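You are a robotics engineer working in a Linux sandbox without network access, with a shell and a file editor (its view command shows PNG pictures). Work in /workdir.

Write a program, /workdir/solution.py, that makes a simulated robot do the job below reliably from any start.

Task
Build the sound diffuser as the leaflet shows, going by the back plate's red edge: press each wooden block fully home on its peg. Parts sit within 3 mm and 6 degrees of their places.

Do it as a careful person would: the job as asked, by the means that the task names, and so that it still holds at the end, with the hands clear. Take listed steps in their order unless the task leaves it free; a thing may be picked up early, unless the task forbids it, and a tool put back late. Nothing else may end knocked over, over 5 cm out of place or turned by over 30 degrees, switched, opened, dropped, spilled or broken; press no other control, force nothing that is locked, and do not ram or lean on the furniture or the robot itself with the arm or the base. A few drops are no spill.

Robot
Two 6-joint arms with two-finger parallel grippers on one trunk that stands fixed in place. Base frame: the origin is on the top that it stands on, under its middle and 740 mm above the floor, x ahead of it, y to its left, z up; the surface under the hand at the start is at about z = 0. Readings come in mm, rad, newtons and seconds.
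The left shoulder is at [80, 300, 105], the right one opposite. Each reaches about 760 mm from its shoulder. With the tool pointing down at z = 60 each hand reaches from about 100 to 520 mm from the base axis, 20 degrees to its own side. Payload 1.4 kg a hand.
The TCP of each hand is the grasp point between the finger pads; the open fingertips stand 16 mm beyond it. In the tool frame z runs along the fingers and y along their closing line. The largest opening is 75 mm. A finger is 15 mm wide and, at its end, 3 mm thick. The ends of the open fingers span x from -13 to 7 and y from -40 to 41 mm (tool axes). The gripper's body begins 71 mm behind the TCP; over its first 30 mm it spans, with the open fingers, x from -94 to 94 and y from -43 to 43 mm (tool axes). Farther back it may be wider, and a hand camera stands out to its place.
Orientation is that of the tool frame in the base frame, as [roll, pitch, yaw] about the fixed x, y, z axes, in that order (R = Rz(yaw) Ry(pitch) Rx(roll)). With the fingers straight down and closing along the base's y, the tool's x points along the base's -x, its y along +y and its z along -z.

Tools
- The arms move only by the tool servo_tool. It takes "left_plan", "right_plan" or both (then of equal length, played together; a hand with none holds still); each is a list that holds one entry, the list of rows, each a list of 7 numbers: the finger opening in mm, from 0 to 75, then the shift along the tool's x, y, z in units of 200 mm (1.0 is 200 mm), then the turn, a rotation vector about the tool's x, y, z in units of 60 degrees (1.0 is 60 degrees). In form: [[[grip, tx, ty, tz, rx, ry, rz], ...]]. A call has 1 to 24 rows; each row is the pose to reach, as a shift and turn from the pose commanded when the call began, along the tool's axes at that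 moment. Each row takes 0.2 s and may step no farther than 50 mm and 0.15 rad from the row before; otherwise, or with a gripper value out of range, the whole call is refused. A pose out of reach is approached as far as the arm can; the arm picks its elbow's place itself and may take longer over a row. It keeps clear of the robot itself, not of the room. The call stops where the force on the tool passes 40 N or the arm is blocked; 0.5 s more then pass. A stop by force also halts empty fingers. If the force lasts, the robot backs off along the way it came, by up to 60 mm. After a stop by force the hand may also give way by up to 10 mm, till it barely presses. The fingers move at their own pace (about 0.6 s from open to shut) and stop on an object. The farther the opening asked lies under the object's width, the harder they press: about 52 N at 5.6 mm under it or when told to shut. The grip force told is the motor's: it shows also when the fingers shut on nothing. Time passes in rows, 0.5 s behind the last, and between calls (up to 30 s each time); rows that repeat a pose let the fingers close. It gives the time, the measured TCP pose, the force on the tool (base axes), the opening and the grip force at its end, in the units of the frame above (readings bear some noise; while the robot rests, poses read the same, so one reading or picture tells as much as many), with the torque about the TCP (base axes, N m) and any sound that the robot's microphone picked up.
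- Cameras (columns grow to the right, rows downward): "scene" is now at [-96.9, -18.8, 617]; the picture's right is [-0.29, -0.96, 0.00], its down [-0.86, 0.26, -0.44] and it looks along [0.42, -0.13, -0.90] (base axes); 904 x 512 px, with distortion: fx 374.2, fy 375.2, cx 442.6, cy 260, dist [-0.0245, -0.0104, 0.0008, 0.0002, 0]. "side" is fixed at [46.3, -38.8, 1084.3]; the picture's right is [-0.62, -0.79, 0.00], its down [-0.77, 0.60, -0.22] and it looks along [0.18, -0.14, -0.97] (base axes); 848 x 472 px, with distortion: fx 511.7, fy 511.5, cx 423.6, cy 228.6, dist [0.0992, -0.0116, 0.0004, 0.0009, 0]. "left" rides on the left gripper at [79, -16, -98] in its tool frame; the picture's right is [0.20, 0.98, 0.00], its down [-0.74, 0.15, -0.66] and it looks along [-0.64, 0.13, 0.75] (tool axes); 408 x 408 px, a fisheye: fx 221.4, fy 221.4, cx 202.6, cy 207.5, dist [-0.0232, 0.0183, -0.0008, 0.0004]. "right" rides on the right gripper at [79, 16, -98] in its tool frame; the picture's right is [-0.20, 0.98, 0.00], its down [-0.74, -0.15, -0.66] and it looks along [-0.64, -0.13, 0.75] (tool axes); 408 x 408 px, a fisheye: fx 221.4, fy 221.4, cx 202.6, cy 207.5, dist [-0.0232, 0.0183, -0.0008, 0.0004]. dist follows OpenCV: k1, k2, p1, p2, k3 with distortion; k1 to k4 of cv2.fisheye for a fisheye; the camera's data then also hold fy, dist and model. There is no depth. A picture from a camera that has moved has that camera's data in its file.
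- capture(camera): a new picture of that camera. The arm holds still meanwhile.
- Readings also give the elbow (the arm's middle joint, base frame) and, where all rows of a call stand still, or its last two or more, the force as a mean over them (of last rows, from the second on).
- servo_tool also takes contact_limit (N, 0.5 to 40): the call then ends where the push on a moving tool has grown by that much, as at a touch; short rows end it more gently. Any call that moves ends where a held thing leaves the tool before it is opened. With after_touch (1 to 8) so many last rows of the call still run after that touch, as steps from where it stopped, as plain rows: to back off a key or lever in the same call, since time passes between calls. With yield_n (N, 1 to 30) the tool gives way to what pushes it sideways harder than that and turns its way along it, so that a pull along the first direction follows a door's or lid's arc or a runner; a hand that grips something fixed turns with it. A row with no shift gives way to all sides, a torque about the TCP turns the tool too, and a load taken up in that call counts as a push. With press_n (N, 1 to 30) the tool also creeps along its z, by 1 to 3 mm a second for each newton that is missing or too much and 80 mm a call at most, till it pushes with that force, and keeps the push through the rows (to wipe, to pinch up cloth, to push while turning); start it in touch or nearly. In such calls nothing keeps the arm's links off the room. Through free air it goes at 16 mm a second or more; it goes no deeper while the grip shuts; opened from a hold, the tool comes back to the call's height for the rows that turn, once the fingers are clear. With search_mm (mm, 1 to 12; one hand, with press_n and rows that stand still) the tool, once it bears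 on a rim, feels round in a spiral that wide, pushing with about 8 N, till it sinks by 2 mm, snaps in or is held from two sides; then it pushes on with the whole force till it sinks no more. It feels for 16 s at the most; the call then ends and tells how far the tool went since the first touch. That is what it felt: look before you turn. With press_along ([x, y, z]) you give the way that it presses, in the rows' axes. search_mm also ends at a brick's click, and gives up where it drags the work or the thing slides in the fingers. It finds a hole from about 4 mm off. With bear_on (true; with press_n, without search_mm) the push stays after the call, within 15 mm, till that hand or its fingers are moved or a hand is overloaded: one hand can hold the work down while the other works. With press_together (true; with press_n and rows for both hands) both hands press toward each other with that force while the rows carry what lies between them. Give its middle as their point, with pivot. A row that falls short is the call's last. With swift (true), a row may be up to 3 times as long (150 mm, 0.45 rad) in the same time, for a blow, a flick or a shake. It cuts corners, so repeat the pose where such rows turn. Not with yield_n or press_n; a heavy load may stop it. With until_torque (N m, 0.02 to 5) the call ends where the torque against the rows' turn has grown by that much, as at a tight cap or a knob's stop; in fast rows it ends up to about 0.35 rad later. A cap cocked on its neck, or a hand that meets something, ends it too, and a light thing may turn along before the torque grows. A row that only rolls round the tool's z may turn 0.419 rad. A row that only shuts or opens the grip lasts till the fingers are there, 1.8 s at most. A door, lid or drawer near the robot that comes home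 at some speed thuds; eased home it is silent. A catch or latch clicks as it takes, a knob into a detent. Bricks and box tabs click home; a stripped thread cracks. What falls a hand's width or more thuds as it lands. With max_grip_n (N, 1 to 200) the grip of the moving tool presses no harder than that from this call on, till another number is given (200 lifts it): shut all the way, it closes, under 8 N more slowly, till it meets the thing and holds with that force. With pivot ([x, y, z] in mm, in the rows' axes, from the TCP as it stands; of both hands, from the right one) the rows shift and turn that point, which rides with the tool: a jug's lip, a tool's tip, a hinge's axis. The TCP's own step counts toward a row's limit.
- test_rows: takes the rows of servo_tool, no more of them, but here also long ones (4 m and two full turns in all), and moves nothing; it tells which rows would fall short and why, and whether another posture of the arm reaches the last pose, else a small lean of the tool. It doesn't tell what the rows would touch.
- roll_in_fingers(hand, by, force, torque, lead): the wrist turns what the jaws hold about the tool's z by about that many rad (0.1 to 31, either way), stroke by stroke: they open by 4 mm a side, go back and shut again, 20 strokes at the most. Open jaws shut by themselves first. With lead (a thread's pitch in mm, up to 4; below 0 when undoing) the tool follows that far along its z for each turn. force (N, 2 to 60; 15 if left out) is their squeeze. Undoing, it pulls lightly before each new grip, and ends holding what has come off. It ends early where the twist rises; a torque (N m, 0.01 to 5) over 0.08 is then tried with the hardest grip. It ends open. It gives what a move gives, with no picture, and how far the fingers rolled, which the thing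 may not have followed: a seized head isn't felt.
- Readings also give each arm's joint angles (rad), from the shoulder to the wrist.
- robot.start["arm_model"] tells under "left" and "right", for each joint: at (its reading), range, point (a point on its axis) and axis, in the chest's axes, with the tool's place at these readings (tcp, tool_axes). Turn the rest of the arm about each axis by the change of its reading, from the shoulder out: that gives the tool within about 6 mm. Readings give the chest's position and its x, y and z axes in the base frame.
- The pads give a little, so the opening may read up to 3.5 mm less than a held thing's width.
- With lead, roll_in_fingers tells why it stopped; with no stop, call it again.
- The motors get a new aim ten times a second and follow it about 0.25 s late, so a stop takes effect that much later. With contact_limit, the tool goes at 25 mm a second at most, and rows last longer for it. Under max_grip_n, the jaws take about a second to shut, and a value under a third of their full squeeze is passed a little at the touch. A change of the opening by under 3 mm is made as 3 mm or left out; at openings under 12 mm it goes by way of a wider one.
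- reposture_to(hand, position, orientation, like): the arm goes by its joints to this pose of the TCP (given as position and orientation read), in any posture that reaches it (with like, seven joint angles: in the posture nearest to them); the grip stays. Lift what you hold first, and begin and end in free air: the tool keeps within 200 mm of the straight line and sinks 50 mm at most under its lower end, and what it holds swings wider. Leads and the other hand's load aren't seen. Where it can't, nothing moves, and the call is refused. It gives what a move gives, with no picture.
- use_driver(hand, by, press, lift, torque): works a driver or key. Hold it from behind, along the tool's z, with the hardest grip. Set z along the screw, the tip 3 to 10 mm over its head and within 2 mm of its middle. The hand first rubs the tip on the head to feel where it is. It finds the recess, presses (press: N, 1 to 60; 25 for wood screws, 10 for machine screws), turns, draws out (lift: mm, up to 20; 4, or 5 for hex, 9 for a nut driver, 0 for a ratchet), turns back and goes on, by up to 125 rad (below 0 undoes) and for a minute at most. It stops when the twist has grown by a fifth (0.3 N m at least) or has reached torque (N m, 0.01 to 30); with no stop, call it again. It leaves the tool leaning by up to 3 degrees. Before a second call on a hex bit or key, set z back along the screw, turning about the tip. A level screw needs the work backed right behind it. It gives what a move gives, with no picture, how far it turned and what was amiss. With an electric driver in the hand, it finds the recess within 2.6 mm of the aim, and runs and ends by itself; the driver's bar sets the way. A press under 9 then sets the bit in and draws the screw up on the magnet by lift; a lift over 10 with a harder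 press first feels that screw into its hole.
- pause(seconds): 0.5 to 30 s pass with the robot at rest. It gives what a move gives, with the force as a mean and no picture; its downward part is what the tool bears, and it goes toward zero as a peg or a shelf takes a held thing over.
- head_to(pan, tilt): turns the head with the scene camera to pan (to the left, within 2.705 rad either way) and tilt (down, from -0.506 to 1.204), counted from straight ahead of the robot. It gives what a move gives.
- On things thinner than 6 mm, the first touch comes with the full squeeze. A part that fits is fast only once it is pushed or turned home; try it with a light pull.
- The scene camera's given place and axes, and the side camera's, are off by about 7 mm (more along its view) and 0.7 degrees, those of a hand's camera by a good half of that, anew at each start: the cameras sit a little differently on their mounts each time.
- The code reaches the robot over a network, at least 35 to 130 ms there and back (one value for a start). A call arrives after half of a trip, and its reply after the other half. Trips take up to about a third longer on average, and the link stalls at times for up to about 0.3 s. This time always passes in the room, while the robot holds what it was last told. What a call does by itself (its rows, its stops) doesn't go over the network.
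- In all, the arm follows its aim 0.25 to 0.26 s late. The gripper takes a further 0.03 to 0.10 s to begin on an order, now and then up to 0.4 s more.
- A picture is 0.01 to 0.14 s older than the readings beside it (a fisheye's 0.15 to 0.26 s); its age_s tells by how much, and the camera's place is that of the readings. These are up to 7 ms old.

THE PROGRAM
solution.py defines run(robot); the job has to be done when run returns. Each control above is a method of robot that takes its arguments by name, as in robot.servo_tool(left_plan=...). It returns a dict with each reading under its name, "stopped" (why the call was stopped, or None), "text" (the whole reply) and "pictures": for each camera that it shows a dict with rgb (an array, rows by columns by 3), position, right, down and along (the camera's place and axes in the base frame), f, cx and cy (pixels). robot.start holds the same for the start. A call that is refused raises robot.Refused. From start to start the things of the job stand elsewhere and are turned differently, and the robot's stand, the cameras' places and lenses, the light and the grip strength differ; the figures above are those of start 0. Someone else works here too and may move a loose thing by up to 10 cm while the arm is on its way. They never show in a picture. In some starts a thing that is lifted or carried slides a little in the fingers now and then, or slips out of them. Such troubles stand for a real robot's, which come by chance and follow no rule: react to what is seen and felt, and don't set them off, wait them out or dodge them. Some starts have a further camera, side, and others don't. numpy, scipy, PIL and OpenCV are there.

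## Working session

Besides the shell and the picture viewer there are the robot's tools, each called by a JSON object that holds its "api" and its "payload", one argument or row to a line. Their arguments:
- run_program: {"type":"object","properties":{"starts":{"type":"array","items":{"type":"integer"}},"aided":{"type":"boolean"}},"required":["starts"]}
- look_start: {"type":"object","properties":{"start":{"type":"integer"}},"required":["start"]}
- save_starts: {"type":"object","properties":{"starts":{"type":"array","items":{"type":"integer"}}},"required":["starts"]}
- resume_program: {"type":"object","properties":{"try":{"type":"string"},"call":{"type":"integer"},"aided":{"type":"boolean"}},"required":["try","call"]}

Start 0 reads:
t: 0.0
left_position: [397.1, 294.7, 117.0]
left_orientation: [-3.131, -0.005, -3.136]
left_contact_force: [0.2, -0.2, -0.1]
left_moment: [-0.03, 0.02, -0.02]
left_width: 75.0
left_finger_force: 0.1
left_joint angles: [0.009, 0.431, 0.0, 1.33, 1.384, 1.56, 0.014]
left_elbow: [190.1, 299.0, 344.7]
right_position: [158.4, -539.4, 124.6]
right_orientation: [3.136, -0.013, 3.133]
right_contact_force: [0.3, -0.3, 0.5]
right_moment: [0.02, 0.0, 0.01]
right_width: 75.0
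right_finger_force: 0.1
right_joint angles: [-1.028, 0.035, 0.0, 1.794, 1.323, 1.581, -1.021]
right_elbow: [75.2, -325.0, 368.9]
chest position: [0.1, -0.1, 105.1]
chest axes: [[1.0, 0.0, 0.0], [0.0, 1.0, 0.0], [0.0, 0.0, 1.0]]
head pan, tilt: [-0.29, 1.112]
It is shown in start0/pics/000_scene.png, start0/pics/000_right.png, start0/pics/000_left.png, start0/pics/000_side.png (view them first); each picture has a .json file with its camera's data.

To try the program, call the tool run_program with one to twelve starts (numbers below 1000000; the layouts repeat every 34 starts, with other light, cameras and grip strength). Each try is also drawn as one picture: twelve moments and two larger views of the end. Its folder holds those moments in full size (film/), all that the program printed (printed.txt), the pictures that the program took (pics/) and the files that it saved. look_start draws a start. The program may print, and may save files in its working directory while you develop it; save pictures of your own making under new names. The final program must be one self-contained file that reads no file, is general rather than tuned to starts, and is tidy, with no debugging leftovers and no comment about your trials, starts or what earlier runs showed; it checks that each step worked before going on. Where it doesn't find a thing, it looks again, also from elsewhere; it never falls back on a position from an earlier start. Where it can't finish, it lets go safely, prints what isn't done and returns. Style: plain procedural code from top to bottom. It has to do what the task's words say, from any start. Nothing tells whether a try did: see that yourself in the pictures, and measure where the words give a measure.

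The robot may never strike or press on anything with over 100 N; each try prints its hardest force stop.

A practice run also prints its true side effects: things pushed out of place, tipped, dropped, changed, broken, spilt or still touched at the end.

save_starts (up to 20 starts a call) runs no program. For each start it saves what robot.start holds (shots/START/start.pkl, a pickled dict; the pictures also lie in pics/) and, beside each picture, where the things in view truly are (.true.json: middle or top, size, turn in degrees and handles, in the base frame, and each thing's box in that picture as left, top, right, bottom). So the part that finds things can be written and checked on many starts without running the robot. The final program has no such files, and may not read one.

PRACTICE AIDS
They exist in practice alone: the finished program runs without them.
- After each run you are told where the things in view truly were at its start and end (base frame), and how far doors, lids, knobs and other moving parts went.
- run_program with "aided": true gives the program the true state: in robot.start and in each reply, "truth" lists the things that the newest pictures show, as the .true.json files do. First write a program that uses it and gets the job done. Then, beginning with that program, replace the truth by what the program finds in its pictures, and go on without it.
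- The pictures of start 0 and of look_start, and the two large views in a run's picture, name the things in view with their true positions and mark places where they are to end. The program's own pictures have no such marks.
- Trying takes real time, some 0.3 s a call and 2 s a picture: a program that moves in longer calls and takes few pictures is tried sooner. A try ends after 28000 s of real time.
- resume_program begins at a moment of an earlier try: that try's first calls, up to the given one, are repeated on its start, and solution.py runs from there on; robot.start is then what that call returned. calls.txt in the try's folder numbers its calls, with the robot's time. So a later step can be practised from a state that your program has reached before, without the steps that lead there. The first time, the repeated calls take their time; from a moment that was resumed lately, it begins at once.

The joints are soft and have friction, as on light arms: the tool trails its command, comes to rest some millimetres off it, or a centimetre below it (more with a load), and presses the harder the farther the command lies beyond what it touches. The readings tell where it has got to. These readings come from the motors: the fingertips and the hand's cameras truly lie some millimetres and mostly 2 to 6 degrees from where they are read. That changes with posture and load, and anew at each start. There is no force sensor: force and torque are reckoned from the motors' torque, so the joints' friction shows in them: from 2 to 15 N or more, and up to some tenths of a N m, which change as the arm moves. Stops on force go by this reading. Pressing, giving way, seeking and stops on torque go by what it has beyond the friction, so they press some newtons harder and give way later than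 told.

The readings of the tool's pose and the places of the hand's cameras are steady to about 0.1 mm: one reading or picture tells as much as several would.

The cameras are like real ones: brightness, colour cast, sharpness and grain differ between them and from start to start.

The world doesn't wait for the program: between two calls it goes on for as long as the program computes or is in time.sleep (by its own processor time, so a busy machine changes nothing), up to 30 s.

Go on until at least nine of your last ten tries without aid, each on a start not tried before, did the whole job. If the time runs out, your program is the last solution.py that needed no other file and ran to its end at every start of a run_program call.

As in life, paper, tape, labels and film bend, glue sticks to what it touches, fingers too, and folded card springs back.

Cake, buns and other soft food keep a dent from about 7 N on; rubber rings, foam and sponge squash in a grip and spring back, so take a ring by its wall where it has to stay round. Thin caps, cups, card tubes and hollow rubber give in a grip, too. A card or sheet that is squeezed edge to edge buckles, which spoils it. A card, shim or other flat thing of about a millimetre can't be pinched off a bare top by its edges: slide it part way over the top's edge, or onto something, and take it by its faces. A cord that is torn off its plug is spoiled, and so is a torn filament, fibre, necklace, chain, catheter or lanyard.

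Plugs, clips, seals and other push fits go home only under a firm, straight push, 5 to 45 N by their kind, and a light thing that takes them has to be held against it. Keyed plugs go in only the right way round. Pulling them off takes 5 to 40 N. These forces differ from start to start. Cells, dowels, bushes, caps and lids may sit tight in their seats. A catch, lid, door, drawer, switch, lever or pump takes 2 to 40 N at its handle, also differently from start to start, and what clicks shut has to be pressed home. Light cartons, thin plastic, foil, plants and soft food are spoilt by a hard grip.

```bash
cd /workdir; ls -laR . | head -50; cat start0/pics/*.json; nproc; free -g; python3 -c "import sys,cv2,numpy,scipy;print(sys.version,cv2.__version__,numpy.__version__,scipy.__version__)"
```

```text
.:
total 16
drwxr-xr-x  4 agent agent 4096 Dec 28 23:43 .
drwxr-xr-x 22 root  root  4096 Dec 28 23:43 ..
drwxr-xr-x  2 agent agent 4096 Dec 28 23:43 pics
drwxr-xr-x  3 agent agent 4096 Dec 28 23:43 start0

./pics:
total 8
drwxr-xr-x 2 agent agent 4096 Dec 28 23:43 .
drwxr-xr-x 4 agent agent 4096 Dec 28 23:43 ..

./start0:
total 12
drwxr-xr-x 3 agent agent 4096 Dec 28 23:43 .
drwxr-xr-x 4 agent agent 4096 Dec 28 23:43 ..
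drwxr-xr-x 2 agent agent 4096 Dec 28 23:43 pics

./start0/pics:
total 1824
drwxr-xr-x 2 agent agent   4096 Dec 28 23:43 .
drwxr-xr-x 3 agent agent   4096 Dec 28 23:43 ..
-rw-r--r-- 1 agent agent    272 Jan  1  1970 000_left.json
-rw-r--r-- 1 agent agent 240150 Jan  1  1970 000_left.png
-rw-r--r-- 1 agent agent    272 Jan  1  1970 000_right.json
-rw-r--r-- 1 agent agent 232379 Jan  1  1970 000_right.png
-rw-r--r-- 1 agent agent    275 Jan  1  1970 000_scene.json
-rw-r--r-- 1 agent agent 752019 Jan  1  1970 000_scene.png
-rw-r--r-- 1 agent agent    274 Jan  1  1970 000_side.json
-rw-r--r-- 1 agent agent 611690 Jan  1  1970 000_side.png
{"position": [318.1, 279.0, 215.7], "right": [-0.2086, 0.978, -0.0079], "down": [0.7407, 0.1633, 0.6517], "along": [0.6387, 0.1301, -0.7584], "f": 221.4, "cx": 202.6, "cy": 207.5, "fy": 221.4, "dist": [-0.0232, 0.0183, -0.0008, 0.0004], "model": "fisheye", "age_s": 0.178}{"position": [81.3, -522.7, 224.0], "right": [0.2099, 0.9777, 0.0018], "down": [0.7474, -0.1616, 0.6444], "along": [0.6303, -0.134, -0.7647], "f": 221.4, "cx": 202.6, "cy": 207.5, "fy": 221.4, "dist": [-0.0232, 0.0183, -0.0008, 0.0004], "model": "fisheye", "age_s": 0.225}{"position": [-96.9, -18.8, 617.0], "right": [-0.2857, -0.9583, 0.0], "down": [-0.8593, 0.2561, -0.4428], "along": [0.4243, -0.1265, -0.8966], "f": 374.2, "cx": 442.6, "cy": 260.0, "fy": 375.2, "dist": [-0.0245, -0.0104, 0.0008, 0.0002, 0], "model": "radial", "age_s": 0.037}{"position": [46.3, -38.8, 1084.3], "right": [-0.6163, -0.7875, 0.0], "down": [-0.7677, 0.6007, -0.2232], "along": [0.1758, -0.1375, -0.9748], "f": 511.7, "cx": 423.6, "cy": 228.6, "fy": 511.5, "dist": [0.0992, -0.0116, 0.0004, 0.0009, 0], "model": "radial", "age_s": 0.107}2
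               total        used        free      shared  buff/cache   available
Mem:               3           0           3           0           0           3
Swap:              0           0           0
3.13.15 (main, Aug  5 2026, 12:25:43) [GCC 15.3.0] 4.12.0 2.3.5 1.16.1
```

View /workdir/start0/pics/000_scene.png

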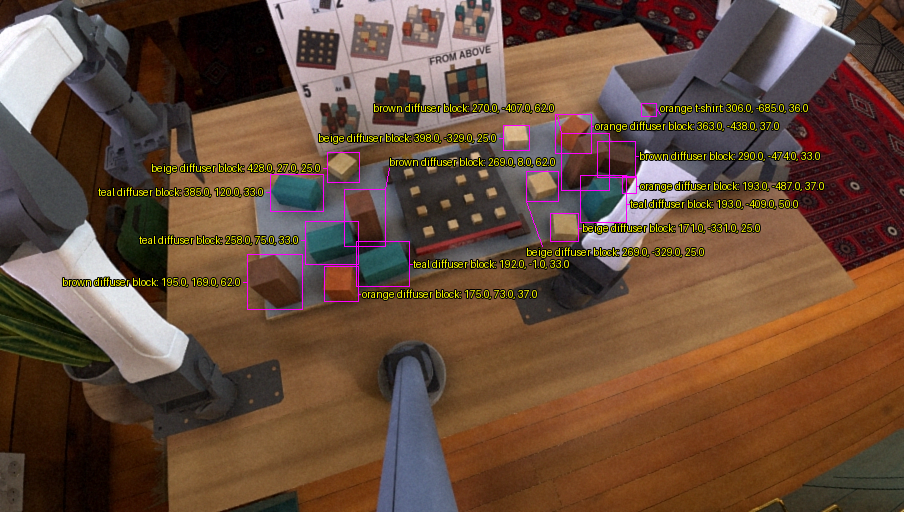

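View /workdir/start0/pics/000_right.png

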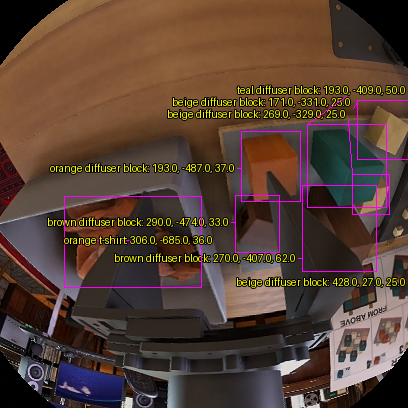

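View /workdir/start0/pics/000_left.png

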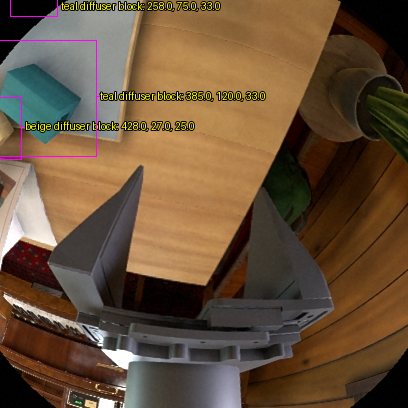

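View /workdir/start0/pics/000_side.png

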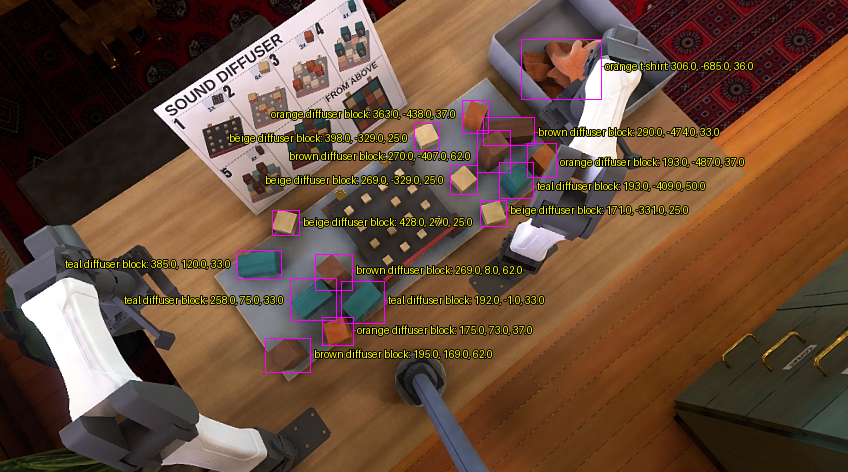

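{"api": "save_starts", "payload": {
  "starts": [0,1,2,3,4,5,6,7,8,9,10,11,12,13,14,15,16,17,18,19]
}}

```text
shots/0: start.pkl, pics/000_scene.true.json, pics/000_right.true.json, pics/000_left.true.json, pics/000_side.true.json
shots/1: start.pkl, pics/000_scene.true.json, pics/000_right.true.json, pics/000_left.true.json, pics/000_side.true.json
shots/2: start.pkl, pics/000_scene.true.json, pics/000_right.true.json, pics/000_left.true.json, pics/000_side.true.json
shots/3: start.pkl, pics/000_scene.true.json, pics/000_right.true.json, pics/000_left.true.json, pics/000_side.true.json
start 4: the simulator could not run this start; take another
shots/5: start.pkl, pics/000_scene.true.json, pics/000_right.true.json, pics/000_left.true.json, pics/000_side.true.json
shots/6: start.pkl, pics/000_scene.true.json, pics/000_right.true.json, pics/000_left.true.json, pics/000_side.true.json
shots/7: start.pkl, pics/000_scene.true.json, pics/000_right.true.json, pics/000_left.true.json, pics/000_side.true.json
shots/8: start.pkl, pics/000_scene.true.json, pics/000_right.true.json, pics/000_left.true.json, pics/000_side.true.json
shots/9: start.pkl, pics/000_scene.true.json, pics/000_right.true.json, pics/000_left.true.json, pics/000_side.true.json
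shots/10: start.pkl, pics/000_scene.true.json, pics/000_right.true.json, pics/000_left.true.json, pics/000_side.true.json
shots/11: start.pkl, pics/000_scene.true.json, pics/000_right.true.json, pics/000_left.true.json, pics/000_side.true.json
shots/12: start.pkl, pics/000_scene.true.json, pics/000_right.true.json, pics/000_left.true.json, pics/000_side.true.json
shots/13: start.pkl, pics/000_scene.true.json, pics/000_right.true.json, pics/000_left.true.json, pics/000_side.true.json
shots/14: start.pkl, pics/000_scene.true.json, pics/000_right.true.json, pics/000_left.true.json, pics/000_side.true.json
shots/15: start.pkl, pics/000_scene.true.json, pics/000_right.true.json, pics/000_left.true.json, pics/000_side.true.json
shots/16: start.pkl, pics/000_scene.true.json, pics/000_right.true.json, pics/000_left.true.json, pics/000_side.true.json
shots/17: start.pkl, pics/000_scene.true.json, pics/000_right.true.json, pics/000_left.true.json, pics/000_side.true.json
shots/18: start.pkl, pics/000_scene.true.json, pics/000_right.true.json, pics/000_left.true.json, pics/000_side.true.json
shots/19: start.pkl, pics/000_scene.true.json, pics/000_right.true.json, pics/000_left.true.json, pics/000_side.true.json
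```

{"api": "look_start", "payload": {
  "start": 1
}}

```text
t: 0.0
left_position: [398.0, 294.3, 117.3]
left_orientation: [-3.131, -0.002, -3.14]
left_contact_force: [-0.5, 0.8, 0.2]
left_moment: [0.0, 0.0, 0.02]
left_width: 74.9
left_finger_force: 0.0
left_joint angles: [0.01, 0.431, 0.0, 1.33, 1.382, 1.56, 0.012]
left_elbow: [190.0, 299.0, 345.1]
right_position: [397.9, -294.2, 124.6]
right_orientation: [3.131, -0.012, 3.14]
right_contact_force: [-0.5, -0.1, 0.2]
right_moment: [0.02, 0.0, -0.02]
right_width: 74.9
right_finger_force: 0.0
right_joint angles: [0.01, 0.443, 0.0, 1.285, 1.426, 1.56, 0.012]
right_elbow: [192.9, -299.0, 343.0]
chest position: [-0.2, -0.1, 105.0]
chest axes: [[1.0, 0.0, 0.0], [0.0, 1.0, 0.0], [0.0, 0.0, 1.0]]
head pan, tilt: [-0.557, 1.1]
pictures: runs/002_start1/pics/000_scene.png, runs/002_start1/pics/000_right.png, runs/002_start1/pics/000_left.png, runs/002_start1/pics/000_side.png
```

```bash
cd /workdir; ls shots/0 shots/0/pics; cat shots/0/pics/000_scene.true.json | python3 -m json.tool --compact | fold -w 200; python3 -c "
import pickle
d=pickle.load(open('shots/0/start.pkl','rb'))
for k,v in d.items():
    if k=='pictures':
        for c,p in v.items(): print(c,{a:(b if a!='rgb' else b.shape) for a,b in p.items()})
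    else: print(k,':',v)
"
```

```text
shots/0:
pics
start.pkl

shots/0/pics:
000_left.json
000_left.png
000_left.true.json
000_right.json
000_right.png
000_right.true.json
000_scene.json
000_scene.png
000_scene.true.json
000_side.json
000_side.png
000_side.true.json
{"time_s":0.0,"things":[{"name":"orange diffuser block","centre":[363.0,-438.0,37.0],"size":[42.0,42.0,50.0],"yaw":-61.0,"tilt":0,"foot_top_z":[12.0,62.0],"box":[555,114,591,153]},{"name":"brown diffu
ser block","centre":[269.0,8.0,62.0],"size":[42.0,42.0,100.0],"yaw":-87.0,"tilt":0,"foot_top_z":[12.0,112.0],"box":[344,189,385,246]},{"name":"beige diffuser block","centre":[269.0,-329.0,25.0],"size"
:[42.0,42.0,25.0],"yaw":-88.0,"tilt":0,"foot_top_z":[12.0,37.0],"box":[526,171,558,201]},{"name":"teal diffuser block","centre":[192.0,-1.0,33.0],"size":[42.0,42.0,75.0],"yaw":-88.0,"tilt":90,"foot_to
p_z":[12.0,54.0],"box":[356,241,409,286]},{"name":"teal diffuser block","centre":[258.0,75.0,33.0],"size":[42.0,42.0,75.0],"yaw":-94.0,"tilt":90,"foot_top_z":[12.0,54.0],"box":[305,221,358,264]},{"nam
e":"beige diffuser block","centre":[171.0,-331.0,25.0],"size":[42.0,42.0,25.0],"yaw":-20.0,"tilt":0,"foot_top_z":[12.0,37.0],"box":[550,213,578,241]},{"name":"brown diffuser block","centre":[270.0,-40
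7.0,62.0],"size":[42.0,42.0,100.0],"yaw":-94.0,"tilt":0,"foot_top_z":[12.0,112.0],"box":[561,133,609,190]},{"name":"orange diffuser block","centre":[175.0,73.0,37.0],"size":[42.0,42.0,50.0],"yaw":-107
.0,"tilt":0,"foot_top_z":[12.0,62.0],"box":[324,266,358,301]},{"name":"brown diffuser block","centre":[290.0,-474.0,33.0],"size":[42.0,42.0,100.0],"yaw":62.0,"tilt":90,"foot_top_z":[12.0,54.0],"box":[
597,141,635,177]},{"name":"orange diffuser block","centre":[193.0,-487.0,37.0],"size":[42.0,42.0,50.0],"yaw":-89.0,"tilt":0,"foot_top_z":[12.0,62.0],"box":[622,176,636,193]},{"name":"beige diffuser bl
ock","centre":[428.0,27.0,25.0],"size":[42.0,42.0,25.0],"yaw":36.0,"tilt":0,"foot_top_z":[12.0,37.0],"box":[327,152,359,182]},{"name":"beige diffuser block","centre":[398.0,-329.0,25.0],"size":[42.0,4
2.0,25.0],"yaw":166.0,"tilt":0,"foot_top_z":[12.0,37.0],"box":[503,125,529,150]},{"name":"teal diffuser block","centre":[385.0,120.0,33.0],"size":[42.0,42.0,75.0],"yaw":-123.0,"tilt":90,"foot_top_z":[
12.0,54.0],"box":[270,174,323,211]},{"name":"brown diffuser block","centre":[195.0,169.0,62.0],"size":[42.0,42.0,100.0],"yaw":-88.0,"tilt":0,"foot_top_z":[12.0,112.0],"box":[247,254,302,309]},{"name":
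"teal diffuser block","centre":[193.0,-409.0,50.0],"size":[42.0,42.0,75.0],"yaw":-91.0,"tilt":0,"foot_top_z":[12.0,87.0],"box":[580,175,626,222]},{"name":"orange t-shirt","centre":[306.0,-685.0,36.0],
"corners":[[423.0,-637.0,12.0],[340.0,-586.0,6.0],[206.0,-756.0,8.0],[255.0,-786.0,8.0]],"top_z":115.0,"own_corners":[[310.0,-764.0,5.0],[302.0,-692.0,5.0],[404.0,-636.0,5.0],[229.0,-740.0,5.0]],"lies
_open":0.2,"neck":[329.0,-601.0,9.0],"box":[641,103,656,116]}]}
stopped : None
text : t: 0.0
left_position: [397.1, 294.7, 117.0]
left_orientation: [-3.131, -0.005, -3.136]
left_contact_force: [0.2, -0.2, -0.1]
left_moment: [-0.03, 0.02, -0.02]
left_width: 75.0
left_finger_force: 0.1
left_joint angles: [0.009, 0.431, 0.0, 1.33, 1.384, 1.56, 0.014]
left_elbow: [190.1, 299.0, 344.7]
right_position: [158.4, -539.4, 124.6]
right_orientation: [3.136, -0.013, 3.133]
right_contact_force: [0.3, -0.3, 0.5]
right_moment: [0.02, 0.0, 0.01]
right_width: 75.0
right_finger_force: 0.1
right_joint angles: [-1.028, 0.035, 0.0, 1.794, 1.323, 1.581, -1.021]
right_elbow: [75.2, -325.0, 368.9]
chest position: [0.1, -0.1, 105.1]
chest axes: [[1.0, 0.0, 0.0], [0.0, 1.0, 0.0], [0.0, 0.0, 1.0]]
head pan, tilt: [-0.29, 1.112]
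t : 0.0
left_position : [397.1, 294.7, 117.0]
left_orientation : [-3.131, -0.005, -3.136]
left_contact_force : [0.2, -0.2, -0.1]
left_moment : [-0.03, 0.02, -0.02]
left_width : 75.0
left_finger_force : 0.1
left_joint angles : [0.009, 0.431, 0.0, 1.33, 1.384, 1.56, 0.014]
left_elbow : [190.1, 299.0, 344.7]
right_position : [158.4, -539.4, 124.6]
right_orientation : [3.136, -0.013, 3.133]
right_contact_force : [0.3, -0.3, 0.5]
right_moment : [0.02, 0.0, 0.01]
right_width : 75.0
right_finger_force : 0.1
right_joint angles : [-1.028, 0.035, 0.0, 1.794, 1.323, 1.581, -1.021]
right_elbow : [75.2, -325.0, 368.9]
chest position : [0.1, -0.1, 105.1]
chest axes : [[1.0, 0.0, 0.0], [0.0, 1.0, 0.0], [0.0, 0.0, 1.0]]
head pan, tilt : [-0.29, 1.112]
scene {'position': array([-96.9, -18.8, 617. ]), 'right': array([-0.2857, -0.9583,  0.    ]), 'down': array([-0.8593,  0.2561, -0.4428]), 'along': array([ 0.4243, -0.1265, -0.8966]), 'f': 374.2, 'cx': 442.6, 'cy': 260.0, 'fy': 375.2, 'dist': array([-0.0245, -0.0104,  0.0008,  0.0002,  0.    ]), 'model': 'radial', 'age_s': 0.037, 'rgb': (512, 904, 3)}
right {'position': array([  81.3, -522.7,  224. ]), 'right': array([0.2099, 0.9777, 0.0018]), 'down': array([ 0.7474, -0.1616,  0.6444]), 'along': array([ 0.6303, -0.134 , -0.7647]), 'f': 221.4, 'cx': 202.6, 'cy': 207.5, 'fy': 221.4, 'dist': array([-0.0232,  0.0183, -0.0008,  0.0004]), 'model': 'fisheye', 'age_s': 0.225, 'rgb': (408, 408, 3)}
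left {'position': array([318.1, 279. , 215.7]), 'right': array([-0.2086,  0.978 , -0.0079]), 'down': array([0.7407, 0.1633, 0.6517]), 'along': array([ 0.6387,  0.1301, -0.7584]), 'f': 221.4, 'cx': 202.6, 'cy': 207.5, 'fy': 221.4, 'dist': array([-0.0232,  0.0183, -0.0008,  0.0004]), 'model': 'fisheye', 'age_s': 0.178, 'rgb': (408, 408, 3)}
side {'position': array([  46.3,  -38.8, 1084.3]), 'right': array([-0.6163, -0.7875,  0.    ]), 'down': array([-0.7677,  0.6007, -0.2232]), 'along': array([ 0.1758, -0.1375, -0.9748]), 'f': 511.7, 'cx': 423.6, 'cy': 228.6, 'fy': 511.5, 'dist': array([ 0.0992, -0.0116,  0.0004,  0.0009,  0.    ]), 'model': 'radial', 'age_s': 0.107, 'rgb': (472, 848, 3)}
arm_model : {'left': {'at': [0.00873, 0.4311, 0.0, 1.33064, 1.38422, 1.5612, 0.01361], 'range': [[-2.58309, 3.01942], [-1.53589, 2.05949], [0.0, 0.0], [0.03491, 3.05433], [-1.53589, 1.53589], [0.03491, 3.10669], [-2.05949, 2.05949]], 'point': [[60.0, 300.0, -40.9], [80.0, 299.8, 0.0], [80.0, 299.8, 0.0], [190.3, 298.8, 239.9], [442.2, 296.6, 252.3], [481.4, 296.3, 178.1], [441.7, 296.3, 143.0]], 'axis': [[0.0, 0.0, -1.0], [0.0088, 1.0, 0.0], [0.0, 0.0, 0.0], [0.0088, 1.0, 0.0], [0.0088, 1.0, 0.0], [1.0, -0.0088, -0.0043], [0.0044, 0.0096, 0.9999]], 'slides': [False, False, False, False, False, False, False], 'tcp': [397.2, 294.8, 12.2], 'tool_axes': [[-1.0, -0.0048, 0.0045], [-0.0048, 0.9999, -0.0096], [-0.0044, -0.0096, -0.9999]]}, 'right': {'at': [-1.02852, 0.03508, 0.0, 1.7949, 1.32313, 1.58109, -1.02014], 'range': [[-2.58309, 3.01942], [-1.53589, 2.05949], [0.0, 0.0], [0.03491, 3.05433], [-1.53589, 1.53589], [0.03491, 3.10669], [-2.05949, 2.05949]], 'point': [[60.0, -300.0, -40.9], [70.3, -317.1, 0.0], [70.3, -317.1, 0.0], [75.1, -325.1, 263.9], [205.3, -541.1, 259.1], [225.2, -574.2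, 184.6], [204.3, -540.2, 149.8]], 'axis': [[0.0, 0.0, 1.0], [0.8565, 0.5161, 0.0], [0.0, 0.0, 0.0], [0.8565, 0.5161, 0.0], [0.8565, 0.5161, 0.0], [-0.5161, 0.8565, 0.0115], [-0.0147, 0.0046, -0.9999]], 'slides': [False, False, False, False, False, False, False], 'tcp': [158.4, -539.2, 19.4], 'tool_axes': [[-0.9999, 0.0082, 0.0147], [0.0083, 1.0, 0.0044], [-0.0147, 0.0046, -0.9999]]}}
```

View /workdir/runs/002_start1/pics/000_scene.png

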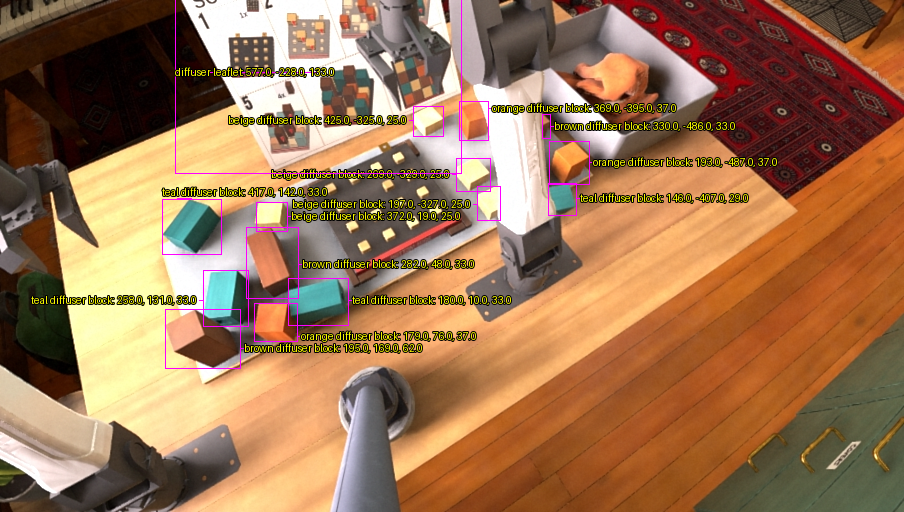

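{"api": "save_starts", "payload": {
  "starts": [20,21,22,23,24,25,26,27,28,29,30,31,32,33,34,38]
}}

```text
shots/20: start.pkl, pics/000_scene.true.json, pics/000_right.true.json, pics/000_left.true.json, pics/000_side.true.json
shots/21: start.pkl, pics/000_scene.true.json, pics/000_right.true.json, pics/000_left.true.json, pics/000_side.true.json
shots/22: start.pkl, pics/000_scene.true.json, pics/000_right.true.json, pics/000_left.true.json, pics/000_side.true.json
shots/23: start.pkl, pics/000_scene.true.json, pics/000_right.true.json, pics/000_left.true.json, pics/000_side.true.json
shots/24: start.pkl, pics/000_scene.true.json, pics/000_right.true.json, pics/000_left.true.json, pics/000_side.true.json
shots/25: start.pkl, pics/000_scene.true.json, pics/000_right.true.json, pics/000_left.true.json, pics/000_side.true.json
shots/26: start.pkl, pics/000_scene.true.json, pics/000_right.true.json, pics/000_left.true.json, pics/000_side.true.json
shots/27: start.pkl, pics/000_scene.true.json, pics/000_right.true.json, pics/000_left.true.json, pics/000_side.true.json
shots/28: start.pkl, pics/000_scene.true.json, pics/000_right.true.json, pics/000_left.true.json, pics/000_side.true.json
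start 29: the simulator could not run this start; take another
shots/30: start.pkl, pics/000_scene.true.json, pics/000_right.true.json, pics/000_left.true.json, pics/000_side.true.json
shots/31: start.pkl, pics/000_scene.true.json, pics/000_right.true.json, pics/000_left.true.json, pics/000_side.true.json
shots/32: start.pkl, pics/000_scene.true.json, pics/000_right.true.json, pics/000_left.true.json, pics/000_side.true.json
shots/33: start.pkl, pics/000_scene.true.json, pics/000_right.true.json, pics/000_left.true.json, pics/000_side.true.json
shots/34: start.pkl, pics/000_scene.true.json, pics/000_right.true.json, pics/000_left.true.json, pics/000_side.true.json
start 38: the simulator could not run this start; take another
```

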